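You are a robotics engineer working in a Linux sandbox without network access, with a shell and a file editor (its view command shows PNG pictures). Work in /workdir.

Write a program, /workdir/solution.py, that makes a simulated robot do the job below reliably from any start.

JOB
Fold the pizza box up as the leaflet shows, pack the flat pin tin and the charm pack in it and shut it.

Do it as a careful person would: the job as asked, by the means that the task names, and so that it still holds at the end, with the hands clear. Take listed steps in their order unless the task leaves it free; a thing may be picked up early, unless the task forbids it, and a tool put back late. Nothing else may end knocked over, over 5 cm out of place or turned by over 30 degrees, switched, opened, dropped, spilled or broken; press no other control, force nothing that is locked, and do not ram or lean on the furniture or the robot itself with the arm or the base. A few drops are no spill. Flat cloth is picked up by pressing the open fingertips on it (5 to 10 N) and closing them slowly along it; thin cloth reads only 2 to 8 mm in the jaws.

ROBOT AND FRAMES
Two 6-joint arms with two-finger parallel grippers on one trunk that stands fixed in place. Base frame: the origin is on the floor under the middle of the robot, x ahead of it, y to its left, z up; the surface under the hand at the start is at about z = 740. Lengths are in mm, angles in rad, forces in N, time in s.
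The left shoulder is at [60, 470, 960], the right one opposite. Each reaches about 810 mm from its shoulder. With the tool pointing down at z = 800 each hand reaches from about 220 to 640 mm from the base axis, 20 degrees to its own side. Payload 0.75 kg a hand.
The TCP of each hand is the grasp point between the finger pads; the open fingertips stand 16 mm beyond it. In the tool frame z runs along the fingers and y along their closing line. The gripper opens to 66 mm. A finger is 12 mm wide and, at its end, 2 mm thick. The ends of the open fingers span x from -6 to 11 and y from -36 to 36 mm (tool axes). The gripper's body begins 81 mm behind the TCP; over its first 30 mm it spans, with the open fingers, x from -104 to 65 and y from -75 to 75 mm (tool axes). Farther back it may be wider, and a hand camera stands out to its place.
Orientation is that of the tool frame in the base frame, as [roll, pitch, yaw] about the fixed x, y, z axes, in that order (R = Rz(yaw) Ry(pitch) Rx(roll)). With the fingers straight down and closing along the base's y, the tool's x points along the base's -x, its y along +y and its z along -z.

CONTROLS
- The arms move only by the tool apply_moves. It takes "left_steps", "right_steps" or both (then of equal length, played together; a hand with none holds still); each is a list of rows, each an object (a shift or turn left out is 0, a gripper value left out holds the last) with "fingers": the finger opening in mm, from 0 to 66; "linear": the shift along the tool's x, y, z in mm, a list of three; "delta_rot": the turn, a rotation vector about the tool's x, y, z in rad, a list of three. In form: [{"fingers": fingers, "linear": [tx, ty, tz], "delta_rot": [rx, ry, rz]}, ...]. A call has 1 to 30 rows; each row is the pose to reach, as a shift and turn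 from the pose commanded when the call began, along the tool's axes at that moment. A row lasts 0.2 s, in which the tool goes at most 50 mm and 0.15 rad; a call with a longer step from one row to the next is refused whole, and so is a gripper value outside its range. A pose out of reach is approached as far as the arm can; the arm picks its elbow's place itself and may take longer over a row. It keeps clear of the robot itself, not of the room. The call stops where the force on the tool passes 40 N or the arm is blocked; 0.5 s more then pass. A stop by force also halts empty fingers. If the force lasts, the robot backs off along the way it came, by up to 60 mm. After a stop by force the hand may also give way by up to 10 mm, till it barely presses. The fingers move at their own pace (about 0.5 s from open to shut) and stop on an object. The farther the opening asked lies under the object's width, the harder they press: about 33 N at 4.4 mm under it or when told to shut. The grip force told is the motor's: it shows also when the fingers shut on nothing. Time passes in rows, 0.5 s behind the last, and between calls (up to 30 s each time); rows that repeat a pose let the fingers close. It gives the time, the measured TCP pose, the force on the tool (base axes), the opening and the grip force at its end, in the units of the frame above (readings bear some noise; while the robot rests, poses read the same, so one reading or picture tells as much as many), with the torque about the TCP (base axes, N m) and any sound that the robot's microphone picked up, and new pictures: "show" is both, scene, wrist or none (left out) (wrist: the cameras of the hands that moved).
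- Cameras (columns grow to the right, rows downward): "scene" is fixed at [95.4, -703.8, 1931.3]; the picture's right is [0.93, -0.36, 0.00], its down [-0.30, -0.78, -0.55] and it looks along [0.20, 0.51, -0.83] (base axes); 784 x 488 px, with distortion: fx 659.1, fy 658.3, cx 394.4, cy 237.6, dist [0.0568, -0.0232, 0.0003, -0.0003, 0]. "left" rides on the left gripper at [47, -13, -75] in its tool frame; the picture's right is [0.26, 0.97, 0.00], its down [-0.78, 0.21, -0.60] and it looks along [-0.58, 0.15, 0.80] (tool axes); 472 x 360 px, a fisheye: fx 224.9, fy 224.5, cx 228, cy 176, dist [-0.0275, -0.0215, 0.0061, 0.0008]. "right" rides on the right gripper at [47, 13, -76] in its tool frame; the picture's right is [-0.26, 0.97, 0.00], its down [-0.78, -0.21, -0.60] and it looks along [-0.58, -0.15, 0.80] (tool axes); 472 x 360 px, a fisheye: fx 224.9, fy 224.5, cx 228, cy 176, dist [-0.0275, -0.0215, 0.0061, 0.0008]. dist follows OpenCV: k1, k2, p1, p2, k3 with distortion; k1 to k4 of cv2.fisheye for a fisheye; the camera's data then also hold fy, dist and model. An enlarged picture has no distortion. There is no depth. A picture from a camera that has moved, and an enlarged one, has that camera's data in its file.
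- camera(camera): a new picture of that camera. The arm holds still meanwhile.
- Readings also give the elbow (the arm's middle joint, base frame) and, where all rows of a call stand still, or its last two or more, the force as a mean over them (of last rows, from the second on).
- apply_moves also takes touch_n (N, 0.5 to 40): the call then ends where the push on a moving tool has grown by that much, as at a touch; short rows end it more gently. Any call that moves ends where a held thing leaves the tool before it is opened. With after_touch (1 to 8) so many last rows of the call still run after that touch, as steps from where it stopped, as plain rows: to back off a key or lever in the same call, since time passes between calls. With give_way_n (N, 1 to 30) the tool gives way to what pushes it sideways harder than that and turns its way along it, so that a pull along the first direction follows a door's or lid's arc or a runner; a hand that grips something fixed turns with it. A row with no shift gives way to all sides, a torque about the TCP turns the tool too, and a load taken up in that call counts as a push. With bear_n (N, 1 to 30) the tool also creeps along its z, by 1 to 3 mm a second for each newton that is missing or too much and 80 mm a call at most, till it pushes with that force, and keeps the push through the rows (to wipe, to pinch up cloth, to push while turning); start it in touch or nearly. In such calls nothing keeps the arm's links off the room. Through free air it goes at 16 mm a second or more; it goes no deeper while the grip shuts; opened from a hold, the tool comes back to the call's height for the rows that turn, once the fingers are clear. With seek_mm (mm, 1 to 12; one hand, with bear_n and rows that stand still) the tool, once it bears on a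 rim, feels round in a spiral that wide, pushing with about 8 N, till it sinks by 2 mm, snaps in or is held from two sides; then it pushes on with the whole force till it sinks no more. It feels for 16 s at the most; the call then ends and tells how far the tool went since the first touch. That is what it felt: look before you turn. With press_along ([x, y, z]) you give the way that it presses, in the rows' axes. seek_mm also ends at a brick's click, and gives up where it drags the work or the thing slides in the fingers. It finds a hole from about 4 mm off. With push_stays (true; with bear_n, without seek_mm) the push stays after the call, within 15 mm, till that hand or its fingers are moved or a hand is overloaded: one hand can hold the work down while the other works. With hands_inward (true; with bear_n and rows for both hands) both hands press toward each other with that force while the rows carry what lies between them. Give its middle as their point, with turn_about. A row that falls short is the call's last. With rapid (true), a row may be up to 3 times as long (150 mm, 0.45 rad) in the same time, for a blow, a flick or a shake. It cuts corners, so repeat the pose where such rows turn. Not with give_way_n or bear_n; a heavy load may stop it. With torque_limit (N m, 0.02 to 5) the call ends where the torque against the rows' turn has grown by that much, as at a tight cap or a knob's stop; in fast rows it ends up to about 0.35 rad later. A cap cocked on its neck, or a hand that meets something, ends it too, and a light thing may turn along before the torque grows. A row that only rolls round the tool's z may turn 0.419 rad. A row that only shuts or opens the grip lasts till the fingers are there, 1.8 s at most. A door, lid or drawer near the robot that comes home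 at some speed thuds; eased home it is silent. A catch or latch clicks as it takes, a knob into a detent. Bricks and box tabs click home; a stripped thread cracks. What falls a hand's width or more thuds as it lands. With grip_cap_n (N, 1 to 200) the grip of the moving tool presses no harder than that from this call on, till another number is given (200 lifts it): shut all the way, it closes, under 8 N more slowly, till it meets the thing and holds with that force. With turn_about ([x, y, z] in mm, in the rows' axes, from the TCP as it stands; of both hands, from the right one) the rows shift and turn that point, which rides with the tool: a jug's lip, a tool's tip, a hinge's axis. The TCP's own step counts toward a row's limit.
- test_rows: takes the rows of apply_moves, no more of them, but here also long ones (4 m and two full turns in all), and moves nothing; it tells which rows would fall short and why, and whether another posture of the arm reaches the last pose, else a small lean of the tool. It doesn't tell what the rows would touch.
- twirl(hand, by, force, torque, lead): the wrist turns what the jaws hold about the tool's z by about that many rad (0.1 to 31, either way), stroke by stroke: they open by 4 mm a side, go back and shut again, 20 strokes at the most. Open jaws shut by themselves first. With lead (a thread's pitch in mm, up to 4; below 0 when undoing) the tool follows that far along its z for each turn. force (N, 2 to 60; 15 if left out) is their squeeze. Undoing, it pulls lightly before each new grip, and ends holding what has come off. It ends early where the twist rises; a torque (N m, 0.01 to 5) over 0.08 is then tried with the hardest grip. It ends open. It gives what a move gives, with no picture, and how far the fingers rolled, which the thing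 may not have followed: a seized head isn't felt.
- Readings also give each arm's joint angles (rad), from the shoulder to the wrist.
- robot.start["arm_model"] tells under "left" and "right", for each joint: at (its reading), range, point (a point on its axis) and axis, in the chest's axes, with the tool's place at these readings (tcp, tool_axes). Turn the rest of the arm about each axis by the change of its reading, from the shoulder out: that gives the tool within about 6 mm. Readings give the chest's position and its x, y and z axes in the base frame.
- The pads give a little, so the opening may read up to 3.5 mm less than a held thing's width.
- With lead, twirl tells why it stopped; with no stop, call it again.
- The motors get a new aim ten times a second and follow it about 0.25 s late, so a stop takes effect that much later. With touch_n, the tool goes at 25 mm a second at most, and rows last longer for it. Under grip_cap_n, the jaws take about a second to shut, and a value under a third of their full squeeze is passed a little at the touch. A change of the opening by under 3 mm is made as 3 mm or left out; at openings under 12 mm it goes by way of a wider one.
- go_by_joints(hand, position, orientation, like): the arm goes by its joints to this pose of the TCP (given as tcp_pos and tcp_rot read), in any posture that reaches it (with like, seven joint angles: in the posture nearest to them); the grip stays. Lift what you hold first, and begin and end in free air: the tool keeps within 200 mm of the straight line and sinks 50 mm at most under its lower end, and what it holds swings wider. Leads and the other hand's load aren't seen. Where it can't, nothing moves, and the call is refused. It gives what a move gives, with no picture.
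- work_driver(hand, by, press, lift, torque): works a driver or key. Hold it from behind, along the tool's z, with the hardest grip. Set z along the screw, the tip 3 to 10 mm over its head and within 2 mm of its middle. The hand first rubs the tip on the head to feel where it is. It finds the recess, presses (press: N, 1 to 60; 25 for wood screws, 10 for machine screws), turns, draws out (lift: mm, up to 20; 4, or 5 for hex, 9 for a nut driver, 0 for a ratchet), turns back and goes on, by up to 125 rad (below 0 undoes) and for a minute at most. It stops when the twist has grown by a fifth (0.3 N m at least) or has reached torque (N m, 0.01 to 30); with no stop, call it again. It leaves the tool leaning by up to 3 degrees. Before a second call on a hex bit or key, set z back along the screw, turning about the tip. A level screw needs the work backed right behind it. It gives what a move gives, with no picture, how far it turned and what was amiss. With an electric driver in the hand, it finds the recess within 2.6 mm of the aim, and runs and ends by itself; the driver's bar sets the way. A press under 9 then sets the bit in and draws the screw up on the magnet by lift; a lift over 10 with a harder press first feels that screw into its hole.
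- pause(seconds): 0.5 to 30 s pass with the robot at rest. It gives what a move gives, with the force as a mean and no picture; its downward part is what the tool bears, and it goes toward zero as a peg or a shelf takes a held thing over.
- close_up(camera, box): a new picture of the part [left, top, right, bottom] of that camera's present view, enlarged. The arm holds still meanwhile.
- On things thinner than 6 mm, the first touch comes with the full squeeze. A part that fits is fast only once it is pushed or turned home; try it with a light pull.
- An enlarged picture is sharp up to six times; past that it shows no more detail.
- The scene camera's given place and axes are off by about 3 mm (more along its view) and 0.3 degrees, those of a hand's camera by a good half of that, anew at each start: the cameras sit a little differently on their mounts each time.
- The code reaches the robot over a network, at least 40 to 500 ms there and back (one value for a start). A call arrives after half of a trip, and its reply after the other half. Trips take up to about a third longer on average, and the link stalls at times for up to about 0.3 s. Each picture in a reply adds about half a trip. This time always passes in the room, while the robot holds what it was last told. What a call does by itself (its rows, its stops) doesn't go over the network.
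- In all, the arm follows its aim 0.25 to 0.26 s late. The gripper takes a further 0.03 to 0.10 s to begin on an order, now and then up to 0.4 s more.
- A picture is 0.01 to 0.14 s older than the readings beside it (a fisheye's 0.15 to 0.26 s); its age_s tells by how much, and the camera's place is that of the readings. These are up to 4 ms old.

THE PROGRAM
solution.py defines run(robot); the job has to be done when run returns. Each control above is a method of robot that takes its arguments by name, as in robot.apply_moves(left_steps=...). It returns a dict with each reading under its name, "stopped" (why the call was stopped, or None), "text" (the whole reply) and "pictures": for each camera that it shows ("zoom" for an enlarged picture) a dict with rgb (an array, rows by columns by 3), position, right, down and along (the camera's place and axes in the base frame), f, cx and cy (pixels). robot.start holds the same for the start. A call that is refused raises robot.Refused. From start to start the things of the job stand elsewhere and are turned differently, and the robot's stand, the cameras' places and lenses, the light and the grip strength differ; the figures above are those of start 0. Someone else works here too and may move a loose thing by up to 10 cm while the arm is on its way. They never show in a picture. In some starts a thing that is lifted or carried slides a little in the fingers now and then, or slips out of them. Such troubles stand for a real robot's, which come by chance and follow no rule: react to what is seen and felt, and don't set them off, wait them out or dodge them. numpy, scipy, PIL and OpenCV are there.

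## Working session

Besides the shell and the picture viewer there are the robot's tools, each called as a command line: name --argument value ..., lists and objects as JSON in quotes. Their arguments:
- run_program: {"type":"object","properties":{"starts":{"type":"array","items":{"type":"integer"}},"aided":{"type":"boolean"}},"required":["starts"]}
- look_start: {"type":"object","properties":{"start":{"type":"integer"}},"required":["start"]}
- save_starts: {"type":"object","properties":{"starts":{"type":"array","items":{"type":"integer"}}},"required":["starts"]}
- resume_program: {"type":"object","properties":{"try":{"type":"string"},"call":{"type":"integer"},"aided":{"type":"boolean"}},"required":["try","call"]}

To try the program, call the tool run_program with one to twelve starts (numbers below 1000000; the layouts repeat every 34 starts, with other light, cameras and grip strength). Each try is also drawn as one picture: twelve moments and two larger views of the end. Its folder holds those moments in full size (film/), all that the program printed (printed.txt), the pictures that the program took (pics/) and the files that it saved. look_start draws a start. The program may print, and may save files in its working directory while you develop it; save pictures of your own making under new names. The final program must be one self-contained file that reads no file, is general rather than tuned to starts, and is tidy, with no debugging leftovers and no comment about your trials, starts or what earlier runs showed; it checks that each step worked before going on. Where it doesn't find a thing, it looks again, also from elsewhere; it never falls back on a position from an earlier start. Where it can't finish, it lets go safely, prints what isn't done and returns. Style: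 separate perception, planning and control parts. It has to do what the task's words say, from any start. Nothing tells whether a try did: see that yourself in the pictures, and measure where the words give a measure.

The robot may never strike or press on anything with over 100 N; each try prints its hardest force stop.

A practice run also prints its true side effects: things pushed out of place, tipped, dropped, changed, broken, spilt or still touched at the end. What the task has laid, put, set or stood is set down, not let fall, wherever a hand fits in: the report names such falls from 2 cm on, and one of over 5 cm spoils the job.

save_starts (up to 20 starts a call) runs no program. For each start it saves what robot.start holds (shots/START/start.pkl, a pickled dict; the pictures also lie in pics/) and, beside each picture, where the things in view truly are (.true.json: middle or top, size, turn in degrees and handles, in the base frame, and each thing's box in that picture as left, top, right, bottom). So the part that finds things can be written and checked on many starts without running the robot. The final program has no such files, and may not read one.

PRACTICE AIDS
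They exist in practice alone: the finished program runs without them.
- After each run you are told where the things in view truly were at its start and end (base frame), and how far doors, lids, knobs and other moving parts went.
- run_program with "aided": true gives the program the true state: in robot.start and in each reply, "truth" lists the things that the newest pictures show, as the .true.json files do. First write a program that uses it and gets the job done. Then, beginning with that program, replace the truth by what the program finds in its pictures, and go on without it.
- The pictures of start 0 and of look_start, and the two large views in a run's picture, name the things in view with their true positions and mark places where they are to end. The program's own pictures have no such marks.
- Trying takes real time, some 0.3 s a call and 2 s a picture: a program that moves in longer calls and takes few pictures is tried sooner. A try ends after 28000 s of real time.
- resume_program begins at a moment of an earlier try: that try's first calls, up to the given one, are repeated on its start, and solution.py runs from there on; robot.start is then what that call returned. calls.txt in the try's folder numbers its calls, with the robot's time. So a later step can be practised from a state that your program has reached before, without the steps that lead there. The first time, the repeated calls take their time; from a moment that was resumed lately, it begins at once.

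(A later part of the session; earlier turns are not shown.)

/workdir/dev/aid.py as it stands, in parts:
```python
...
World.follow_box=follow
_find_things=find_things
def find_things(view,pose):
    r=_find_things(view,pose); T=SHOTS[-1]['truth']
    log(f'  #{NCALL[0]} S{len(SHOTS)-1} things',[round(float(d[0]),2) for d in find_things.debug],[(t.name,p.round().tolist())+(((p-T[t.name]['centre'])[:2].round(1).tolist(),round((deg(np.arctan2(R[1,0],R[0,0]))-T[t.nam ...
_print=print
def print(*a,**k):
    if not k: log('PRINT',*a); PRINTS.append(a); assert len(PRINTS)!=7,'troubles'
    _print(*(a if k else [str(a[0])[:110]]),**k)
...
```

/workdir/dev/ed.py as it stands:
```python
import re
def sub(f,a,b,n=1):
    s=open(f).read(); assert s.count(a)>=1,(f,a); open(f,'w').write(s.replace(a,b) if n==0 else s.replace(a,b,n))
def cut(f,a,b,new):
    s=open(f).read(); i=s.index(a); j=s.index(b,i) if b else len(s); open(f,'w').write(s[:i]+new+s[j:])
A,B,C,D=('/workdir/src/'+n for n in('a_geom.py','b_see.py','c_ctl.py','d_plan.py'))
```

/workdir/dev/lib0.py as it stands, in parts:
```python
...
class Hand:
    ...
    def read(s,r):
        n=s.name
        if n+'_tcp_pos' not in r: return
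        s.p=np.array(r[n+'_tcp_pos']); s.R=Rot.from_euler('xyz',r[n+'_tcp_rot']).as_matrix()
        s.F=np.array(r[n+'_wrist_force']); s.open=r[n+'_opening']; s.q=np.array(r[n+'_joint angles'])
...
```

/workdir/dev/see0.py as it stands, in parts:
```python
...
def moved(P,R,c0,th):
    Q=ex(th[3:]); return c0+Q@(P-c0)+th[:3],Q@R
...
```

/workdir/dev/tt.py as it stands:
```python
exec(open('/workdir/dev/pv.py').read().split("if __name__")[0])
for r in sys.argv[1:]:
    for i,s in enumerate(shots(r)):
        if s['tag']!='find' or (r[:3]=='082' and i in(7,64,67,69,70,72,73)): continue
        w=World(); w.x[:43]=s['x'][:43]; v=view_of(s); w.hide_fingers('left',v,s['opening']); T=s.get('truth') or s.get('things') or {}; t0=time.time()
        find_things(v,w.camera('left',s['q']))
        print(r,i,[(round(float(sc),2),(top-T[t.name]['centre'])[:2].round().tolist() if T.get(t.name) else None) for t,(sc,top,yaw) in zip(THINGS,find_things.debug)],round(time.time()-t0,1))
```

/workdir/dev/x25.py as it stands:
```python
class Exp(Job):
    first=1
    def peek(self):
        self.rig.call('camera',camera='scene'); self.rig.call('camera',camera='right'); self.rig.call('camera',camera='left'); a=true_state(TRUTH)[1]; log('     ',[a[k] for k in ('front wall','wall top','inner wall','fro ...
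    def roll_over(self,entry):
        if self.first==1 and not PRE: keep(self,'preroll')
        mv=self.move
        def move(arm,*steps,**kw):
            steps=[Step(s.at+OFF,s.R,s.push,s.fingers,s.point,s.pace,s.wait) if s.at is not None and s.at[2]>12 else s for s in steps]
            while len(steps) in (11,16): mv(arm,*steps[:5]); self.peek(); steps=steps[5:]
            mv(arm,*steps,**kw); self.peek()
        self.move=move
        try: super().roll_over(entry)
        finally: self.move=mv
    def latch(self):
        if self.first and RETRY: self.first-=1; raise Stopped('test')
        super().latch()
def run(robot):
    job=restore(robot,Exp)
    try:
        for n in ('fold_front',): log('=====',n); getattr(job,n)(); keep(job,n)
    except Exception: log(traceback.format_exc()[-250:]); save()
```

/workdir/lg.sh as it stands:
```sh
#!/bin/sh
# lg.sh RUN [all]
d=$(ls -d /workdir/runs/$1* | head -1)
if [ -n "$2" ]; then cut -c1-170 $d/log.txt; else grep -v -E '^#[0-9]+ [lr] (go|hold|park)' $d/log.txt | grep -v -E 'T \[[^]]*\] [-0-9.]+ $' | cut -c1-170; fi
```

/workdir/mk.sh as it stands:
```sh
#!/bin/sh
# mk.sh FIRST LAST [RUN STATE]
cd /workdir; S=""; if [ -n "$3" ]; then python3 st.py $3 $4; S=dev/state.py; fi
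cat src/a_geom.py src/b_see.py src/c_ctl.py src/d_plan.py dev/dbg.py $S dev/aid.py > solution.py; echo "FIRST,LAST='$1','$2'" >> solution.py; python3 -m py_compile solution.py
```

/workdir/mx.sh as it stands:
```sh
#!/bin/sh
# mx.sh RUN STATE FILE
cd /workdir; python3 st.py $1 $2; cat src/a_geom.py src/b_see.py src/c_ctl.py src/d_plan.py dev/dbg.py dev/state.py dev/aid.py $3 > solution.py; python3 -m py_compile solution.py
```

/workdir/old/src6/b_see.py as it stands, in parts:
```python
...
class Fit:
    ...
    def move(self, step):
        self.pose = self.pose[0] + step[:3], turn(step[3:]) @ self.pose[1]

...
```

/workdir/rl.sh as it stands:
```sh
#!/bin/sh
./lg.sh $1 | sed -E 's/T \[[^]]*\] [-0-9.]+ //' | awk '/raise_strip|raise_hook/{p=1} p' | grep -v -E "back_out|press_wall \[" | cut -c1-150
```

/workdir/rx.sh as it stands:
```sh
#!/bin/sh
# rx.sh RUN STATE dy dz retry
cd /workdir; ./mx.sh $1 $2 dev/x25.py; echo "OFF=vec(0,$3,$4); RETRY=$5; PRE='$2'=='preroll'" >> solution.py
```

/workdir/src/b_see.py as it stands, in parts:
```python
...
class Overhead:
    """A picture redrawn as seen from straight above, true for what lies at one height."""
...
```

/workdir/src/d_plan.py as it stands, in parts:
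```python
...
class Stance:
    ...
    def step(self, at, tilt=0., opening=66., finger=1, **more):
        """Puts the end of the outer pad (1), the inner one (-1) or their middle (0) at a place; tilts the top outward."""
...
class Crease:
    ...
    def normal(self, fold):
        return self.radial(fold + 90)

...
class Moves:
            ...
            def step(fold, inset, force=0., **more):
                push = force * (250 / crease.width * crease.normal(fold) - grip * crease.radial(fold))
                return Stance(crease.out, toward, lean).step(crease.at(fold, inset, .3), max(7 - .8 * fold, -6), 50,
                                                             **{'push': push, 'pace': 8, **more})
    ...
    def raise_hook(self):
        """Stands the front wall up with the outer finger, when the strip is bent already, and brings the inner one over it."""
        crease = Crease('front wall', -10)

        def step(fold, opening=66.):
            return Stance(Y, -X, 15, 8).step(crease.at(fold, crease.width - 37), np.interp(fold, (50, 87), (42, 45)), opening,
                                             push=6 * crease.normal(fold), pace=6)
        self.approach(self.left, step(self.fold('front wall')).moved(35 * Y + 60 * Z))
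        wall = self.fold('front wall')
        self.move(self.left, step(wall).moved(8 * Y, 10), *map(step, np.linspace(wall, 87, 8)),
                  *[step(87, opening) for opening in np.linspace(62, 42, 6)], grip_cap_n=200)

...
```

```bash
cd /workdir && ./rl.sh 107; ./rx.sh 105_start30 preroll -4 0 1
```

```text
  #181 S0 raise_strip l n252 q0.71 E [-0.2 -2.5  0.4] side-=84(+1) side+=85(-0) front ear-=85(-1) front ear+=88(-1) back ear-=86(-0) back ear+=84(-0)
#183 l raise_strip [-10.  97.  93.] err [ 3.2 -0.6  1.4] F [-10.  12.   4.] o 22.8
      [87.2, 7.1, 6.3, 89.1, 89.2, 83.7, 85.3]
#187 l follow [-10.  82.  72.] err [ 0.4 -1.8  3.2] F [ 3. -0. 10.] o 36.7
      [91.0, 27.2, 12.6, 96.3, 99.2, 83.5, 85.0]
#191 l follow [-10.  77.  61.] err [ 0.6 -1.5  3.5] F [ 6. -3.  9.] o 37.2
      [89.3, 57.0, 12.4, 94.9, 93.1, 83.5, 85.0]
#195 l follow [-10.  74.  47.] err [1.1 0.3 1. ] F [-4. 10. 12.] o 36.9
      [85.9, 94.1, 13.7, 91.1, 91.2, 90.3, 90.3]
#199 l follow [-10.  73.  35.] err [ 1.1 -1.1  5.2] F [-6. 14. 11.] o 46.8
      [89.7, 98.5, 23.5, 92.8, 92.9, 91.4, 91.5]
#203 l follow [-10.  77.  19.] err [-1.1 -4.8  3.2] F [ 2. -4.  7.] o 41.5
      [90.2, 98.5, 50.1, 91.3, 91.7, 91.4, 91.5]
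PRINT Trying again to fold the front wall and latch it: test
  #212 S1 take_stock l n365 q0.76 h0.87 ALT E [ 0.8  0.  -0.2] front ear+=92(-5) front wall=51(+0) wall top=57(-7) inner wall=25(-13)
  #214 S2 take_stock r n538 q0.71 h0.53 E [ 0.7  0.6 -0.1] front ear+=89(-2) wall top=57(-7) inner wall=25(-13)
  #217 S3 hold r n188 q0.81 E [-0.2 -0.5  0.1] wall top=57(-7) inner wall=25(-13)
  #221 S4 raise_hook l n180 q0.65 E [-0.7 -1.1 -0.3] wall top=57(-6) inner wall=25(-13)
#222 l raise_hook [-10. 104.  38.] err [-2.  -2.3 -0.3] F [ 1. -1.  4.] o 42.2
      [84.4, 54.7, 24.8, 88.7, 88.8, 84.2, 85.3]
#226 l follow [-10.  76.  56.] err [-0.   0.6 -2.4] F [ 4. -2.  8.] o 36.7
      [77.9, 72.6, 33.0, 88.2, 88.7, 86.6, 86.6]
#230 l follow [-10.  76.  43.] err [ 0.4 -0.9  3.3] F [-7. 10. 10.] o 34.2
      [80.7, 76.8, 42.9, 89.0, 89.0, 89.7, 89.7]
#234 l follow [-10.  75.  33.] err [ 0.7 -4.5  8.9] F [-5. 10. 10.] o 42.8
      [82.4, 73.9, 51.4, 89.1, 89.1, 89.7, 89.7]
#238 l follow [-10.  77.  19.] err [-0.3 -3.2  2.9] F [ 1. -4.  8.] o 42.5
      [88.6, 96.9, 55.1, 89.5, 89.5, 90.0, 90.0]
#243 l latch [-10.  98.  17.] err [-0.9  0.6 -1.1] F [  9. -19.  -5.] o 8.3
  !#244  | heard: click, click
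#245 l latch [-10. 131.  77.] err [ 3.1 -0.8  3.5] F [ 4. -8. -6.] o 66.0
  #248 S5 latch l n407 q0.74 h0.83 E [ 2.1 -1.3 -0.2] side-=89(+0) side+=89(+0) front ear-=90(-4) front wall=90(-1) wall top=80(-2) inner wall=99(+2)
  #251 S6 press_wall l n297 q0.78 E [ 0.5 -1.1 -0.1] 
  #255 S7 press_wall l n335 q0.77 h0.94 E [-0.7 -0.7 -0.1] wall top=92(-1) inner wall=88(+2)
== state fold_front at call 255 clock 418.9
105_start30 call 178
```

resume_program --try "105_start30" --call 178 --aided true

```text
start 30: the program ran to its end; ended at 466 s after 112 calls; force stops 0; side effects: none; picture: runs/108_start30/film.png
truly, at the start (base frame, mm): pizza box middle [390.0, 10.0, 741.0], turned 180.0 degrees; flat pin tin middle [351.0, 332.0, 756.0], turned -80.0 degrees; pizza box inside top [390.0, 8.0, 743.0], turned 180.0 degrees; charm pack middle [442.0, 355.0, 756.0], turned -71.0 degrees; notions board middle [397.0, 344.0, 744.0], turned -76.0 degrees; pizza box right side middle [274.0, 10.0, 741.0], turned to 0.0 degrees (shut 90.0, open 0.0); pizza box back wall middle [390.0, -112.0, 741.0], turned to -0.0 degrees (shut 90.0, open 0.0); pizza box right back ear middle [274.0, -111.0, 741.0], turned to 0.0 degrees (shut 90.0, open 0.0); pizza box left side middle [506.0, 10.0, 741.0], turned to 0.0 degrees (shut 90.0, open 0.0); pizza box front wall middle [390.0, 131.0, 741.0], turned to -0.0 degrees (shut 90.0, open 0.0); pizza box left back ear middle [506.0, -111.0, 741.0], turned to 0.0 degrees (shut 90.0, open 0.0); pizza box right front ear middle [274.0, 132.0, 741.0], turned to -0.0 degrees (shut 90.0, open 0.0); pizza box wall top middle [390.0, 159.0, 741.0], turned to -0.0 degrees (shut 90.0, open 0.0); pizza box inner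 wall middle [390.0, 186.0, 741.0], turned to 0.0 degrees (shut 90.0, open 0.0); pizza box lid middle [390.0, -228.0, 741.0], turned to 0.0 degrees (shut 90.0, open 0.0); pizza box right lid wing middle [284.0, -231.0, 741.0], turned to 0.0 degrees (shut 90.0, open 0.0)
truly, at the end (base frame, mm): pizza box middle [403.0, -102.0, 741.0], turned 178.0 degrees; flat pin tin middle [351.0, 332.0, 756.0], turned -80.0 degrees; pizza box inside top [403.0, -103.0, 743.0], turned 178.0 degrees; charm pack middle [442.0, 355.0, 756.0], turned -71.0 degrees; pizza box wall top middle [406.0, -8.0, 790.0], turned to 92.0 degrees (shut 90.0, open 0.0); pizza box inner wall middle [405.0, -12.0, 766.0], turned to 87.2 degrees (shut 90.0, open 0.0); pizza box front wall middle [406.0, -5.0, 766.0], turned to 89.4 degrees (shut 90.0, open 0.0); pizza box right front ear middle [343.0, -6.0, 766.0], turned to 89.6 degrees (shut 90.0, open 0.0); pizza box left side middle [494.0, -105.0, 766.0], turned to 89.5 degrees (shut 90.0, open 0.0); pizza box right side middle [311.0, -99.0, 766.0], turned to 89.4 degrees (shut 90.0, open 0.0); pizza box lid middle [395.0, -339.0, 742.0], turned to -0.7 degrees (shut 90.0, open 0.0); pizza box lid flap middle [391.0, -450.0, 742.0], turned to 0.1 degrees (shut 90.0, open 0.0); pizza box right lid wing middle [289.0, -339.0, 742.0], turned to 1.3 degrees (shut 90.0, open 0.0); pizza box left lid wing middle [501.0, -345.0, 742.0], turned to 1.3 degrees (shut 90.0, open 0.0); pizza box back wall middle [399.0, -223.0, 742.0], turned to 0.6 degrees (shut 90.0, open 0.0); pizza box left back ear middle [464.0, -200.0, 766.0], turned to 83.9 degrees (shut 90.0, open 0.0)
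truly, parts that move: pizza box right side turns from 90 (shut) to 0 (open) degrees: 0 at the start, 0 to 90.4 on the way, 89.4 at the end; pizza box back wall turns from 90 (shut) to 0 (open) degrees: -0 at the start, -0 to 0.7 on the way, 0.6 at the end; pizza box right back ear turns from 90 (shut) to 0 (open) degrees: 0 at the start, 0 to 85.8 on the way, 85.4 at the end; pizza box left side turns from 90 (shut) to 0 (open) degrees: 0 at the start, 0 to 92 on the way, 89.5 at the end; pizza box front wall turns from 90 (shut) to 0 (open) degrees: -0 at the start, -0 to 97.7 on the way, 89.4 at the end; pizza box left back ear turns from 90 (shut) to 0 (open) degrees: 0 at the start, 0 to 84.4 on the way, 83.9 at the end; pizza box right front ear turns from 90 (shut) to 0 (open) degrees: -0 at the start, -0 to 136.1 on the way, 89.6 at the end; pizza box wall top turns from 90 (shut) to 0 (open) degrees: -0 at the start, -0 to 97.9 on the way, 92 at the end
Trying again to fold the front wall and latch it: test
Trying again to fold the front wall and latch it: the strip did not roll over
```

```bash
cd /workdir && ./rl.sh 108
```

```text
  #181 S0 raise_strip l n252 q0.71 E [-0.2 -2.5  0.4] side-=84(+1) side+=85(-0) front ear-=85(-1) front ear+=88(-1) back ear-=86(-0) back ear+=84(-0)
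#183 l raise_strip [-10.  89.  93.] err [ 3.7 -0.2  1.5] F [-8. 11.  4.] o 22.4
      [90.5, 8.3, 6.9, 90.6, 90.3, 83.7, 85.3]
#187 l follow [-10.  74.  72.] err [ 0.4 -1.1  1.9] F [ 3. -1.  9.] o 37.1
      [90.7, 38.6, 13.0, 93.4, 93.9, 83.7, 85.2]
#191 l follow [-10.  69.  61.] err [ 0.  -0.4  1.5] F [ 4. -2. 10.] o 37.6
      [90.1, 61.5, 13.0, 96.8, 94.7, 84.1, 85.4]
#195 l follow [-10.  66.  47.] err [ 1.1  2.4 -2.9] F [-5. 11. 11.] o 36.7
      [88.5, 97.5, 13.3, 91.1, 91.0, 90.4, 90.3]
#199 l follow [-10.  65.  35.] err [0.  0.5 0.7] F [-5. 13.  9.] o 46.4
      [89.5, 97.9, 25.3, 90.6, 90.7, 90.4, 90.3]
#203 l follow [-10.  69.  19.] err [-1.6 -2.5  0.4] F [ 2. -5.  8.] o 41.0
      [89.8, 97.7, 46.7, 89.6, 89.8, 90.4, 90.3]
PRINT Trying again to fold the front wall and latch it: test
  #212 S1 take_stock l n364 q0.76 h0.89 ALT E [ 0.9  0.1 -0.1] front wall=51(+0) wall top=57(-6) inner wall=22(-10)
  #214 S2 take_stock r n541 q0.73 h0.53 E [ 1.5  0.9 -0.1] wall top=57(-6) inner wall=22(-9)
  #217 S3 hold r n180 q0.76 E [ 0.  -0.6  0.1] wall top=57(-6) inner wall=22(-9)
  #221 S4 raise_hook l n154 q0.73 E [ 0.1 -0.5  0. ] inner wall=22(-9)
#222 l raise_hook [-10.  96.  38.] err [ 4.2 -5.5 13.1] F [ 4. -2. 10.] o 41.3
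      [97.2, 52.2, 21.0, 135.2, 131.2, 76.9, 75.1]
#226 l follow [-10.  68.  56.] err [ 3.4 -6.5 17.8] F [ 1. -1. 20.] o 37.4
      [94.8, 47.9, 20.5, 117.2, 115.7, 77.2, 76.1]
#230 l follow [-10.  68.  42.] err [ 3.1 -8.7 24.3] F [-9. 14. 22.] o 33.3
      [97.7, 47.9, 20.4, 135.8, 127.2, 76.0, 73.3]
PRINT Trying again to fold the front wall and latch it: the strip did not roll over
  #239 S5 take_stock l n346 q0.63 h0.93 E [ 0.6 -0.   0.2] side-=76(+9) side+=74(+9) front wall=56(-0) wall top=54(+2) inner wall=20(-6)
  #241 S6 take_stock r n505 q0.63 h0.84 E [ 0.2  0.1 -0.1] wall top=54(+5)
  #244 S7 hold r n180 q0.74 E [-0.2 -0.3 -0.2] 
  #248 S8 sweep l n255 q0.85 E [-0.3 -0.4 -0.2] 
#249 l sweep [92. 60. 39.] err [-2.4 -5.4  4.1] F [ 15. -13.  -8.] o 66.0
#250 l sweep [111.  60. 103.] err [ 0.7 -0.1  3.3] F [-2.  1. -7.] o 66.0
  #253 S9 sweep l n357 q0.64 h0.83 E [-0.4  1.9  0.1] side+=85(-0) front wall=44(+5) wall top=57(-0) inner wall=22(-7)
  #256 S10 raise_hook l n188 q0.75 E [ 0.1  1.7 -0.3] inner wall=22(-7)
#257 l raise_hook [-10.  96.  38.] err [-0.9 -1.6  0.7] F [ 0. -1.  5.] o 42.2
      [91.3, 50.4, 21.0, 107.2, 97.5, 78.1, 82.3]
#261 l follow [-10.  68.  55.] err [-1.  -0.3 -0.3] F [ 3. -4.  9.] o 36.7
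      [88.2, 65.2, 30.0, 105.8, 96.6, 85.4, 85.0]
#265 l follow [-10.  68.  41.] err [-1.7  3.2 -3.9] F [-5. 11.  8.] o 34.3
      [87.9, 95.3, 36.9, 89.8, 89.8, 89.8, 89.8]
#269 l follow [-10.  67.  33.] err [-3.  -0.4 -2.5] F [-6. 14.  7.] o 44.0
      [88.2, 96.9, 41.5, 90.0, 90.0, 90.1, 90.1]
#273 l follow [-10.  68.  19.] err [-2.5 -4.6  3.3] F [ 2. -7.  8.] o 41.1
      [88.4, 97.3, 46.6, 89.5, 90.0, 90.1, 90.1]
#278 l latch [-10.  98.  17.] err [-0.5 -1.3  0.6] F [  8. -19.  -3.] o 8.2
#280 l latch [-10. 131.  77.] err [-0.8 -1.4 -0.4] F [-1.  2. -7.] o 66.0
  #283 S11 latch l n395 q0.73 h0.79 E [ 1.  -1.1 -0.1] side-=90(-0) side+=90(-0) front ear-=90(-2) front wall=90(-0) wall top=78(-0) inner wall=101(+
  #286 S12 press_wall l n298 q0.80 E [-0.3 -0.6 -0.3] 
  !#287  | heard: click, click
  #290 S13 press_wall l n320 q0.79 h0.98 E [-0.2 -1.   0. ] wall top=92(-2) inner wall=87(+3)
== state fold_front at call 290 clock 465.1
```

```bash
cd /workdir && python3 - <<'EOF'
exec(open('dev/ed.py').read())
sub(D,"self.move(self.left, step(wall).moved(8 * Y, 10), *map(step, np.linspace(wall, 87, 8)),","self.move(self.left, step(wall).moved(24 * Y, 15), step(wall).moved(6 * Y, 10), *map(step, np.linspace(wall, 87, 8)),")
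EOF
./mk.sh calibrate finish; python3 dev/dry.py | tail -5; cat src/b_see.py
```

```text
{'rows': 2451.0, ('sweep', 'right'): 0.73, ('stand_back', 'left'): 0.72, ('sweep', 'left'): 0.73}


# ======================================================================== perception

class View:
    """A picture with its lens, its log brightness and a mask that leaves out the dark arms."""

    def __init__(self, picture):
        self.data = picture
        self.rgb = np.array(picture['rgb'], np.uint8, order='C')
        self.position = np.array(picture['position'], float)
        self.axes = np.c_[picture['right'], picture['down'], picture['along']].astype(float)
        rgb = self.rgb.astype(np.float32)
        self.light = np.log(rgb + 10) @ np.float32([.25, .35, .4])
        dark = (cv2.GaussianBlur(rgb[..., 0], (0, 0), 1) < 50).astype(np.uint8)
        dark = cv2.morphologyEx(dark, cv2.MORPH_OPEN, np.ones((5, 5), np.uint8))
        self.clear = (1 - cv2.dilate(dark, np.ones((9, 9), np.uint8))).astype(np.float32)

    def pixels(self, d):
        """Where points that are given in the camera's axes show in the picture."""
        c, (x, y, z) = self.data, np.moveaxis(d, -1, 0)
        k = c.get('dist')
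        if c.get('model') == 'fisheye':
            r = np.maximum(np.hypot(x, y), 1e-9)
            a = np.arctan2(r, z)
            s = a * np.polyval([k[3], k[2], k[1], k[0], 1], np.minimum(a * a, 2.5)) / r
            u, v = x * s, y * s
        else:
            u, v = x / np.maximum(z, 1), y / np.maximum(z, 1)
            if c.get('model') == 'radial':
                r2 = np.minimum(u * u + v * v, 1)
                s = np.polyval([k[4], k[1], k[0], 1], r2)
                u, v = (u * s + 2 * k[2] * u * v + k[3] * (r2 + 2 * u * u),
                        v * s + 2 * k[3] * u * v + k[2] * (r2 + 2 * v * v))
        return np.stack([c['cx'] + c['f'] * u, c['cy'] + c.get('fy', c['f']) * v], -1)

    def project(self, points, pose=None):
        position, axes = pose or (self.position, self.axes)
        return self.pixels((points - position) @ axes)

    def hide(self, corners, pose):
        """Leaves out a convex body."""
        edges = np.linspace(corners[:, None], corners[None], 6).reshape(-1, 3)
        outline = cv2.convexHull(np.int32(self.project(edges, pose)))
        for image in (self.clear, self.rgb):
            cv2.fillConvexPoly(image, outline, 0)
            cv2.polylines(image, [outline], True, 0, 9)


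def sample(image, uv):
    uv = np.asarray(uv, np.float32)
    return cv2.remap(image, uv[..., 0], uv[..., 1], cv2.INTER_LINEAR, borderValue=0)


def peaks(score, offsets):
    """The place and height of the highest point in each row of scores; no height where it lies at an end."""
    k = score[:, 1:-1].argmax(1) + 1
    before, top, after = (score[np.arange(len(score)), k + i] for i in (-1, 0, 1))
    shift = np.clip((after - before) / (2 * np.maximum(2 * top - before - after, 1e-9)), -1, 1)
    return offsets[k] + shift * (offsets[1] - offsets[0]), top * (top >= before) * (top >= after)


class Marks:
    """Points along the box's rims, lines and corners. Each has two borders, a and b, and a direction.

    The borders of a rim are those of the cut edge; a line is a slot or an open crease; a corner is a folded crease,
    with its inside and outside. Some marks are there only while a crease is open (-1) or folded (1).
    """
    RIM, LINE, CORNER = range(3)
    RIMS = [
        ('side*', [(141, 92), (141, -92)]),
        ('front ear*', [(97, 153.7), (129.3, 153.7), (139, 133.6), (139, 96)]),
        ('back ear*', [(139, -96), (139, -130.7), (128, -149.8), (104, -149.8)]),
        ('inner wall', [(0, 200.1), (31, 200.1)]), ('inner wall', [(35, 202.7), (65, 202.7)]),
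        ('inner wall', [(69, 200.1), (86.3, 200.1), (88.3, 157)]),
        ('wing*', [(100, -156.8), (108.5, -164.2), (119, -180.7), (128, -198.8), (128, -307), (89, -321.9)]),
        ('flap', [(81, -331), (70.4, -369.2), (0, -369.2)]),
        ('front wall', [(93.4, 143), (93.4, 100)], 'side*', 1), ('back wall', [(92, -100), (92, -143)], 'side*', 1),
    ]
    LINES = [
        ('base', [(91.5, 88), (91.5, -90)], 'side*', -1, 4), ('base', [(0, -96.5), (88, -96.5)], 'back wall', -1, 4),
        ('base', [(0, 97), (28, 97)], 'front wall', -1, 4), ('base', [(34, 90.3), (67.5, 90.3)], 'inner wall', -1, 4.3),
        ('back wall', [(0, -146), (85, -146)], 'lid', -1, 4), ('lid', [(87.3, -156), (87.3, -320)], 'wing*', -1, 4),
        ('lid', [(0, -328.7), (78, -328.7)], 'flap', -1, 4),
        ('side*', [(98, 94), (137, 94)], 'side*', -1, 4), ('side*', [(98, -94), (137, -94)], 'side*', -1, 4),
        ('front wall', [(94.2, 100), (94.2, 143)], 'side*', -1, 1.6), ('back wall', [(93.5, -100), (93.5, -143)], 'side*', -1, 3),
    ]
    CORNERS = [
        ('side*', [(91.5, 88), (91.5, -88)]), ('front ear*', [(97, 93.5), (137, 93.5)]), ('back ear*', [(137, -93.5), (97, -93.5)]),
        ('front wall', [(0, 96.5), (90, 96.5)]), ('wall top', [(0, 145.5), (86, 145.5)]), ('inner wall', [(0, 152.5), (86, 152.5)]),
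        ('back wall', [(90, -96.5), (0, -96.5)]), ('lid', [(85, -146), (0, -146)]), ('wing*', [(87.3, -156), (87.3, -320)]),
        ('flap', [(78, -328.7), (0, -328.7)]),
    ]

    def __init__(self):
        rows = []
        for kind, entries in enumerate((self.RIMS, self.LINES, [(name, line, name, 1) for name, line in self.CORNERS])):
            rows += [row for entry in entries for s in (1, -1) for row in self.lay_out(s, kind, *entry)]
        self.flat, self.kind, self.panel, self.crease, self.state = (np.array(c) for c in zip(*rows))
        self.carried = np.array([[BOX.carries(name, panel) for name in BOX.parent] for panel in BOX.names])[self.panel]

    @staticmethod
    def lay_out(s, kind, panel, line, crease='base', state=0, width=0., step=5.):
        panel, crease = (BOX.names.index(name.replace('*', '+' if s > 0 else '-')) for name in (panel, crease))
        for p, q in zip(line, line[1:]):
            p, q = vec(*p, BOX.THICK), vec(*q, BOX.THICK)
            along, count = unit(q - p), max(1, round(norm(q - p) / step))
            across = np.cross(Z, along)
            for m in np.linspace(p, q, 2 * count + 1)[1::2]:
                a, b = (m - across * width / 2, m + across * width / 2) if width else (m, m - Z * BOX.THICK)
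                yield np.array([a, b, along, across, Z]) * (s, 1, 1), kind, panel, crease, state

    @staticmethod
    def in_sight(points, eye, poses):
        """Which points no panel hides from the eye."""
        free, points = np.ones(len(points), bool), points + (eye - points) / norm(eye - points, axis=1)[:, None]
        for name, (R, t) in poses.items():
            e, p, corners = (eye - t) @ R, (points - t) @ R, BOX.outline[name]
            inward = (np.roll(corners, -1, 0) - corners)[:, ::-1] * (1, -1)
            for z in (.6, BOX.THICK - .6):
                share = (z - e[2]) / (p[:, 2] - e[2] + 1e-9)
                hit = e[:2] + share[:, None] * (p - e)[:, :2]
                inside = (hit @ inward.T > (corners * inward).sum(1) + .5 * norm(inward, axis=1)).all(1)
                free &= ~(inside & (share > 0) & (share < 1))
        return free

    def seen_from(self, eye, folds):
        """The marks that are in sight at these folds, in the box's frame, and how they move with each fold."""
        poses = BOX.poses(folds)
        R, t = (np.array([poses[n][i] for n in BOX.names]) for i in (0, 1))
        a, b, along, across, up = np.einsum('nij,nkj->kni', R[self.panel], self.flat)
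        a, b, fold = a + t[self.panel], b + t[self.panel], rad([folds.get(n, 0.) for n in BOX.names])[self.crease]
        middle, half, corner = (a + b) / 2, fold[:, None] / 2, (self.kind == self.CORNER)[:, None]
        inward = (up * np.cos(half) + across * np.sin(half)) * BOX.THICK / 2
        a, b = np.where(corner, middle + inward / np.cos(half), a), np.where(corner, middle - inward, b)
        there = self.state * (fold - rad(30)) >= 0
        free = self.in_sight(np.r_[a, b], eye, poses).reshape(2, -1) & there
        lying = (up[:, 2] > .99) & (a[:, 2] < 8) & ~corner[:, 0]
        a, b, keep = np.where(free[0][:, None], a, b), np.where((free[1] | lying)[:, None], b, a), free.any(0)
        pivots, axes = (np.einsum('nij,nj->ni', R[1:], v) for v in (list(BOX.pivot.values()), np.cross(list(BOX.out.values()), Z)))
        motion = np.cross(axes, a[keep, None] - pivots - t[1:]) * self.carried[keep, :, None] * rad(1)
        return SimpleNamespace(motion=motion, **{k: v[keep] for k, v in dict(
            a=a, b=b, along=along, across=across, lying=lying, kind=self.kind, panel=self.panel).items()})


MARKS = Marks()


class Overhead:
    """A picture redrawn as seen from straight above, true for what lies at one height."""

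    def __init__(self, view, pose, height, low, high, step):
        self.origin, self.step = vec(*low, height), step
        x, y = np.mgrid[low[0]:high[0]:step, low[1]:high[1]:step]
        uv = view.project(np.dstack([x, y, np.full(x.shape, height)]), pose)
        self.rgb, self.light, self.clear = (sample(image, uv) for image in (view.rgb, view.light, view.clear))

    def seek(self, image, mask, points, normals, degrees, signed):
        """The score, place and turn at which the points best lie on edges of an image, which rises (if signed) along the normals."""
        power, slope = 1 if signed else 2, np.dstack(np.gradient(cv2.GaussianBlur(image, (0, 0), .8))) @ (1, 1j)
        edges = np.tanh(np.abs(slope) / .015) * np.exp(1j * power * np.angle(slope)) * cv2.erode(np.float32(mask), np.ones((5, 5)))
        edges, radius, found = np.float32([edges.real, edges.imag]), int(norm(points, axis=1).max() / self.step) + 5, []
        for yaw in rad(degrees):
            i, j = np.rint(radius + (points @ rot_z(yaw).T)[:, :2] / self.step).astype(int).T
            shape, angle = np.zeros((2, 2 * radius + 1, 2 * radius + 1)), power * (np.arctan2(normals[:, 1], normals[:, 0]) + yaw)
            shape[:, i, j] = np.cos(angle), np.sin(angle)
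            score = sum(cv2.filter2D(e, -1, cv2.GaussianBlur(s, (0, 0), .75 * power), borderType=cv2.BORDER_CONSTANT)
                        for e, s in zip(edges, shape))
            k = np.unravel_index(score.argmax(), score.shape)
            found.append((score[k] / len(points), self.origin + vec(*k, 0) * self.step, yaw))
        return max(found, key=lambda f: f[0])


def find_box(view, pose, folds, near):
    """The x, y and turn of the box, which lies within an arm's reach of a place; None if it is not seen."""
    eye, top = pose[0] - near, Overhead(view, pose, TABLE, (150, -600), (750, 500), 2.)
    marks = MARKS.seen_from(eye, folds)
    points, ahead = (eye + (p - eye) * eye[2] / (eye[2] - p[:, 2:]) for p in (marks.a, marks.a + marks.along))
    score, place, yaw = top.seek(top.light, top.clear, points, np.cross(Z, ahead - points), range(-45, 46, 3), False)
    return vec(place[0], place[1], yaw) if score > .2 and norm(place - near) < 260 else None


def find_things(view, pose):
    """The middle of the top and the axes of each thing that a picture shows, found by the borders of its coloured stripes."""
    top, found = Overhead(view, pose, TABLE + 22, (200, -200), (720, 540), 1.5), {}
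    colours, shown = np.log(top.rgb + np.float32(10)), top.rgb.max(2) > 40
    # Only edges near cool colours count: the table, the board and the card are warm.
    cool = np.clip(cv2.blur(colours[..., 2] - colours[..., 0], (3, 3)) / .15 + 1, 0, 1) * cv2.erode(np.uint8(shown), np.ones((5, 5)))
    cool = cv2.dilate(cool, np.ones((11, 11))) * shown
    for thing in THINGS:
        corners = np.array([[(-1, a, 0), (1, a, 0), (1, b, 0), (-1, b, 0)] for a, b in thing.stripes]) * (thing.length / 2, 1, 1)
        points, normals = np.array([(point, np.cross(Z, q - p)) for c in corners for p, q in zip(c, np.roll(c, -1, 0))
                                    for point in np.linspace(p, q, int(norm(q - p) / 2.5))[1:-1]]).swapaxes(0, 1)
        score, place, yaw = top.seek(colours @ thing.colour, cool, points, normals, range(0, 180, 4), True)
        find_things.debug = getattr(find_things, 'debug', [])[-1:] + [(score, place, yaw)]
        found[thing] = score, place, rot_z(yaw)
    return {thing: (place, axes) for thing, (score, place, axes) in found.items()
            if score > .64 and all(score >= s for s, p, _ in found.values() if norm(p - place) < 40)}


class Fit:
    """Finds the place of a camera in the box's frame, and the box's folds, from the box's marks in its picture.

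    A change is a shift of the camera, a turn about it and a change of each fold.
    """
    GOOD, CHANCE = .52, .38

    def __init__(self, view, pose, folds, covariance):
        self.view, self.start, self.prior = view, (pose, folds), np.linalg.inv(covariance)
        self.change, self.information = np.zeros(len(covariance)), np.zeros_like(covariance)
        self.hits, self.panels = np.zeros(0, bool), np.zeros(0, int)

    def measure(self, span):
        """For each mark: how well it fits at each offset across its line, its offset for each change, and its panel."""
        view, ((eye, axes), folds) = self.view, self.start
        pose = eye + self.change[:3], turn(self.change[3:6]) @ axes
        m = MARKS.seen_from(pose[0], {name: folds[name] + d for name, d in zip(BOX.parent, self.change[6:])})
        uv = view.project(m.a, pose)
        tangent = view.project(m.a + m.along, pose) - uv
        scale = norm(tangent, axis=1) + 1e-9
        normal = tangent[:, ::-1] * (1, -1) / scale[:, None]

        def offset(points):
            return ((view.project(points, pose) - uv) * normal).sum(1)
        normal *= np.where(offset(m.a + m.across) < 0, -1, 1)[:, None]
        offsets = np.arange(-span - 8, span + 8.1, .5)
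        light, clear = 0, (((m.a - pose[0]) @ pose[1][:, 2] > 20) & (scale > .25))[:, None]
        for k in range(-2, 3):
            grid = (uv + tangent * k)[:, None] + normal[:, None] * offsets[:, None]
            light, clear = light + sample(view.light, grid) / 5, clear * sample(view.clear, grid)
        slope = 2 * gaussian_filter1d(light, 1.6, axis=1, order=1)
        slope = np.float32(np.tanh((slope - gaussian_filter1d(slope, 8, axis=1)) / np.where(m.lying, .04, .08)[:, None]) * clear)
        rows, columns = np.mgrid[:len(uv), 16:len(offsets) - 16]

        def slope_at(shift):
            return sample(slope, np.dstack([columns + 2 * shift[:, None], rows]))
        width = offset(m.b)
        dark = np.where((m.kind == MARKS.RIM) & (width <= 0), 0, np.clip(width, 2, 8))
        first, second = (slope_at((np.maximum(width, 0) + k * dark) / 2) for k in (-1, 1))
        score = np.where((m.lying | (m.kind == MARKS.LINE))[:, None], np.where(dark[:, None] > 0, .7 * (second - first), first),
                         (np.abs(slope_at(0 * width)) + np.abs(slope_at(width))) / 2) * np.minimum(scale, 1)[:, None]
        gradient = np.stack([offset(m.a + e * .1) * 10 for e in (X, Y, Z)], 1)
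        jacobian = np.c_[-gradient, np.cross(gradient, m.a - pose[0]), np.einsum('nki,ni->nk', m.motion, gradient)]
        seen = clear[:, len(offsets) // 2] > .5 if span < 5 else np.abs(score).max(1) > 0
        self.debug = uv[seen], normal[seen], width[seen]
        return offsets[16:-16], score[seen], jacobian[seen], m.panel[seen]

    def search(self, span, rng):
        """Draws changes, keeps the best and draws again round them."""
        offsets, score, J, _ = self.measure(span)
        if len(J) < 20:
            return
        score, rows = np.maximum(score, 0) ** 1.5, np.arange(len(J))
        basis = np.linalg.cholesky(np.linalg.inv(self.prior / 2.5 + J.T @ J / len(J) * 12 / span ** 2))
        basis = basis @ np.linalg.svd(J @ basis, full_matrices=False)[2][:8].T
        mean, spread, J = np.zeros(8), np.eye(8), J @ basis
        for i in range(10):
            draws = mean + rng.standard_normal((600 if i else 5000, 8)) @ np.linalg.cholesky(spread).T
            draws[0] = mean
            soft = gaussian_filter1d(score, np.clip(np.sqrt(((J @ spread) * J).sum(1).mean()) / 2, .5, 4), axis=1)
            soft[:, [0, -1]] = 0
            where = np.clip(np.rint((draws @ J.T + span) * 2), 0, len(offsets) - 1).astype(int)
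            changes = self.change + draws @ basis.T
            best = draws[np.argsort(.4 * ((changes @ self.prior) * changes).sum(1) - soft[rows, where].sum(1))[:25]]
            mean = best.mean(0) if i else best[0]
            spread = .8 * (best - mean).T @ (best - mean) / len(best) + .2 * spread
        self.change = self.change + basis @ mean

    def refine(self):
        offsets, score, J, self.panels = self.measure(3)
        miss, height = peaks(score, offsets)
        weight = .25 * height * (height > .08) / (1 + (miss / .8) ** 2)
        self.information, self.hits = J.T @ (J * weight[:, None]), (height > .08) & (np.abs(miss) < 1)
        self.change = self.change + np.linalg.solve(self.information + self.prior, J.T @ (weight * miss) - self.prior @ self.change)

    def run(self, rng, scatter):
        self.change = scatter * rng.multivariate_normal(self.change, np.linalg.inv(self.prior))
        J = self.measure(3)[2]
        if len(J) > 40:
            span = int(np.clip(4 * np.sqrt((np.linalg.solve(self.prior, J.T) * J.T).sum(0).mean()), 12, 40))
            while span > 3:
                self.search(span, rng)
                span //= 3
            for _ in range(6):
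                self.refine()
        return self

    def share(self, crease='base'):
        """The share of all marks, or of those that a crease moves, that lie on edges; none if too few are in sight to tell."""
        hits = self.hits[np.array([BOX.carries(crease, panel) for panel in BOX.names])[self.panels]]
        return max(hits.mean(), .01) if len(hits) > 10 and len(self.hits) > 60 else 0.

    def confirms(self, *creases):
        return all(self.share(crease) > self.GOOD for crease in ('base', *creases))

    def merit(self):
        return (self.hits - .45).sum()


class World:
    """A Kalman filter for the box's place and for how each hand truly stands against its readings.

    An arm's numbers: six joint offsets, three for bending under weight, a shift and a tilt of its foot, and a shift
    and a turn of its camera on the mount. The box's numbers: x, y and its turn about z.
    """
    ARM_SPREAD = np.r_[rad([1, .6, .6, 2.7, 2.3, 3.8, .5, 1.5, 3]), 7, 5, 5, rad([.3, .3]), 1.6, 1.6, 1.7, rad([.17] * 3)]
    PICTURE_SPREAD = np.r_[.4, .4, .4, rad([.1, .1, .1])]
    MOUNTS = {'right': (vec(48, 12.5, -75.8), np.array([[-.256, .9667, 0], [-.7757, -.2054, -.5967], [-.5768, -.1528, .8025]]).T),
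              'left': (vec(48, -12.5, -75.8), np.array([[.256, .9667, 0], [-.7757, .2054, -.5967], [-.5768, .1528, .8025]]).T)}
    # Cuts through a finger: its ends along the tool's x, its thickness and the cut's place along z.
    FINGER = [(2, 9, 2.5, 16), (-11, 20, 23, -34), (-12, 21, 32, -39), (-14, 22, 34, -50), (-18, 24, 32, -72)]
    PARTS = {'left': slice(0, 20), 'right': slice(20, 40), 'box': slice(40, 43), 'folds': slice(43, None)}

    def __init__(self):
        self.chains = {name: Chain(name) for name in self.MOUNTS}
        self.P = np.diag(np.r_[self.ARM_SPREAD, self.ARM_SPREAD, 100, 100, 1, [.01] * len(BOX.parent)] ** 2)
        self.x, self.fast, self.rng = np.zeros(len(self.P)), set(), np.random.default_rng(0)
        for name, chain in self.chains.items():
            self.x[self.PARTS[name].start + 6] = rad(.4)
            for y in (0, chain.shoulder[1] / 2):
                q = chain.inverse(vec(400, y, 800), frame(-Z, Y))
                H = self.slopes(lambda x: self.tool(name, q, x))[:3]
                self.update(H, np.eye(3) / 7 ** 2, chain.forward(q)[0] - self.tool(name, q)[0])

    def state(self):
        return self.x.copy(), self.P.copy()

    def restore(self, state):
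        self.x, self.P = (a.copy() for a in state)

    def update(self, H, information, miss):
        gain = self.P @ H.T @ np.linalg.solve(information @ H @ self.P @ H.T + np.eye(len(H)), information)
        self.x = self.x + gain @ miss
        self.P = self.P - gain @ H @ self.P
        self.P = (self.P + self.P.T) / 2

    def slopes(self, pose_of):
        """How a pose shifts and turns with each number of the filter."""
        p, R = pose_of(self.x)
        moved = [pose_of(self.x + e) for e in np.eye(len(self.x)) * 1e-5]
        return np.array([np.r_[a - p, rotvec(A @ R.T)] for a, A in moved]).T / 1e-5

    def joint_errors(self, name, q, e):
        levers = self.chains[name].weight_levers(q)
        return e[:6] + vec(0, e[6], e[7], 0, e[8], 0) * levers

    def tool(self, name, q, x=None):
        """The true pose of a tool at these joint readings."""
        e, chain = (self.x if x is None else x)[self.PARTS[name]], self.chains[name]
        p, R = chain.forward(q + self.joint_errors(name, q, e))[:2]
        tilt = turn(np.r_[e[12:14], 0])
        return chain.shoulder + e[9:12] + tilt @ (p - chain.shoulder), tilt @ R

    def readings(self, name, p, R, near=None):
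        """The joint readings at which a tool truly has this pose."""
        e, chain = self.x[self.PARTS[name]], self.chains[name]
        tilt = turn(np.r_[e[12:14], 0])
        q = chain.inverse(chain.shoulder + (p - chain.shoulder - e[9:12]) @ tilt, tilt.T @ R, near)
        return q - self.joint_errors(name, q, e)

    def box(self, x=None):
        e = (self.x if x is None else x)[self.PARTS['box']]
        return vec(e[0], e[1], TABLE), rot_z(e[2])

    def camera(self, name, q, x=None):
        """The true pose of a hand's camera."""
        e, (p, R) = (self.x if x is None else x)[self.PARTS[name]], self.tool(name, q, x)
        place, axes = self.MOUNTS[name]
        return p + R @ (place + e[14:17]), R @ turn(e[17:20]) @ axes

    def into_box(self, p, R, x=None):
        o, B = self.box(x)
        return (p - o) @ B, B.T @ R

    def camera_in_box(self, name, q, x=None):
        return self.into_box(*self.camera(name, q, x), x)

    def set_box(self, place, spread):
        part = self.PARTS['box']
        self.x[part], self.P[part], self.P[:, part] = place, 0, 0
        self.loosen_box(*spread)

    def loosen_box(self, shift, degrees, about=(0, 0)):
        part, swing = self.PARTS['box'], vec(about[1], -about[0], 1) * rad(degrees)
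        self.P[part, part] += np.diag([shift, shift, 0]) ** 2 + np.outer(swing, swing)

    def folds(self):
        return dict(zip(BOX.parent, self.x[self.PARTS['folds']]))

    def set_folds(self, folds, spread):
        for name, fold in folds.items():
            i = self.PARTS['folds'].start + list(BOX.parent).index(name)
            self.x[i], self.P[i], self.P[:, i] = fold, 0, 0
            self.P[i, i] = spread ** 2

    def fasten(self, folds):
        self.set_folds(folds, .5)
        self.fast |= set(folds)

    def loosen_folds(self, degrees):
        part = self.PARTS['folds']
        self.P[part, part] += np.diag([degrees * (1 if abs(fold) > 3 else .2) * (name not in self.fast)
                                       for name, fold in self.folds().items()]) ** 2

    def feel(self, name, q, point, height):
        """Learns from a point of the tool that rests at a known height."""
        def place(x=None):
            p, R = self.tool(name, q, x)
            return p + R @ point, R
        miss = height - place()[0][2:]
        if abs(miss[0]) < 4:
            self.update(self.slopes(place)[2:3], np.eye(1) / .25 ** 2, miss)

    def see_fingers(self, name, view, opening):
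        """Finds the camera's shift on its mount from the outlines of the open fingers."""
        far = 1 if name == 'left' else -1
        lines = [(s, a, b) for s in (1, -1) for a, b in (((2.5, 0, 15.6), (7.5, 0, 15.6)), ((10.5, 4.25, 11), (14.9, 12.7, -10)))]
        lines.append((far, (-.9, 0, 10), (-9.5, 0, -30)))
        points = np.array([np.linspace(a, b, 8) * (1, s, 1) + Y * s * opening / 2 for s, a, b in lines])
        along = np.repeat([unit(p[-1] - p[0]) for p in points], 8, 0)
        points, (place, axes), shift = points.reshape(-1, 3), self.MOUNTS[name], np.zeros(3)
        grey = view.rgb.astype(np.float32).mean(2)
        for span, tolerance in ((9, 4), (7, 1.5), (4, .5), (2.5, .5)):
            uv = view.project(points, (place + shift, axes))
            normal = (view.project(points + along * .1, (place + shift, axes)) - uv)[:, ::-1] * (1, -1)
            normal /= norm(normal, axis=1)[:, None]
            offsets = np.arange(-span, span + .1, .25)
            profile = sample(grey, uv[:, None] + normal[:, None] * offsets[:, None])
            miss, height = peaks(np.abs(gaussian_filter1d(profile, 3, axis=1, order=1)), offsets)
            J = np.stack([((view.project(points, (place + shift + e * .1, axes)) - uv) * normal).sum(1) * 10
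                          for e in (X, Y, Z)], 1)
            weight = (height > 2) / (1 + (miss / tolerance) ** 2)
            shift += np.linalg.solve(J.T @ (J * weight[:, None]) + np.eye(3) * .1, J.T @ (weight * miss) - shift * .1)
        if weight.mean() > .6:
            H = np.eye(len(self.x))[self.PARTS[name]][14:17]
            self.update(H, np.eye(3) / .5 ** 2, shift - H @ self.x)
        return weight.mean() > .6

    def hide_fingers(self, name, view, opening):
        for s in (1, -1):
            for part in (self.FINGER[:2], self.FINGER[1:]):
                corners = [(x, s * (y + opening / 2), z) for *ends, thick, z in part for x in ends for y in (0, thick)]
                view.hide(np.array(corners), self.MOUNTS[name])

    def see_box(self, name, q, view, scatter=0.):
        """Fits the box to a hand's picture and, if it fits, learns from it. Gives the fit."""
        H = np.r_[self.slopes(lambda x: self.camera_in_box(name, q, x)), np.eye(len(self.x))[self.PARTS['folds']]]
        noise = np.diag(np.r_[self.PICTURE_SPREAD, [.2] * len(BOX.parent)] ** 2)
        fit = Fit(view, self.camera_in_box(name, q), self.folds(), H @ self.P @ H.T + noise).run(self.rng, scatter)
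        if fit.confirms():
            own = fit.information + np.eye(len(H)) * 1e-6
            self.update(H, np.linalg.inv(np.linalg.inv(own) + noise), np.linalg.solve(own, (own + fit.prior) @ fit.change))
        return fit

    def follow_box(self, name, q, view, expected=(), spread=4., doubted=()):
        """Fits the box with the expected folds. Where marks are missing, tries whether it has slid or a doubted crease stands otherwise."""
        before = self.state()

        def attempt(slid, folds=None):
            self.restore(before)
            self.loosen_box(slid, slid / 3)
            self.loosen_folds(5 if folds else 0)
            self.set_folds(folds or dict(expected), 7 if folds else spread)
            fit = self.see_box(name, q, view, .6 * (slid > 0))
            return SimpleNamespace(slid=slid, folds=folds or {}, fit=fit, after=self.state(),
                                   merit=fit.merit() - slid / 400 * len(fit.hits) - 6 * bool(folds))
        best = plain = attempt(0)
        for slid, enough in ((5, .64), (5, .58), (12, .55), (12, .52), (12, .5)):
            if 0 < best.fit.share() < enough:
                best = max(best, attempt(slid), key=lambda a: a.merit)
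        for crease in (name for name in doubted if name not in self.fast):
            if 0 < best.fit.share(crease) < Fit.GOOD:
                others = [attempt(best.slid, {**best.folds, **folds}) for folds in BOX.rests(crease)]
                best = max([best] + [a for a in others if a.fit.share(crease) > best.fit.share(crease) + .1], key=lambda a: a.merit)
        self.restore((best if best.fit.confirms() else plain).after)
        best.fit.as_expected = not best.folds
        return best.fit
```

```bash
cd /workdir && python3 - <<'EOF'
exec(open('dev/ed.py').read())
sub(B,"        find_things.debug = getattr(find_things, 'debug', [])[-1:] + [(score, place, yaw)]\n","")
sub(B,"        self.debug = uv[seen], normal[seen], width[seen]\n","")
sub(B,"        return weight.mean() > .6\n","")
sub('dev/aid.py',"_find_things=find_things\n","""_find_things=find_things
_seek=Overhead.seek
SEEKS=[]
def seek(self,*a):
    r=_seek(self,*a); SEEKS.append(r); return r
Overhead.seek=seek
""")
sub('dev/aid.py',"for d in find_things.debug]","for d in SEEKS[-2:]]")
EOF
grep -n "debug" dev/ov.py dev/tt.py dev/dry.py dev/dbg.py; head -8 dev/ov.py; ./mk.sh calibrate finish
```

```text
dev/ov.py:5:    for p,n,w,h in zip(*fit.debug,fit.hits):
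dev/tt.py:7:        print(r,i,[(round(float(sc),2),(top-T[t.name]['centre'])[:2].round().tolist() if T.get(t.name) else None) for t,(sc,top,yaw) in zip(THINGS,find_things.debug)],round(time.time()-t0,1))
"""ov.py "[(run,(i,..)),..]" [true] : overlays of follow_box"""
exec(open('/workdir/dev/pv.py').read().split("if __name__")[0])
def draw(v,fit,t):
    im=cv2.resize(np.asarray(v.data['rgb']),None,fx=2,fy=2,interpolation=cv2.INTER_CUBIC)
    for p,n,w,h in zip(*fit.debug,fit.hits):
        for c in (p,p+n*w): cv2.circle(im,tuple(np.int32((c*2+.5)*16)),20,(0,200,0) if h else (255,0,255),-1,cv2.LINE_AA,4)
    return label(im,t)[:560]
def world_of(s):
```

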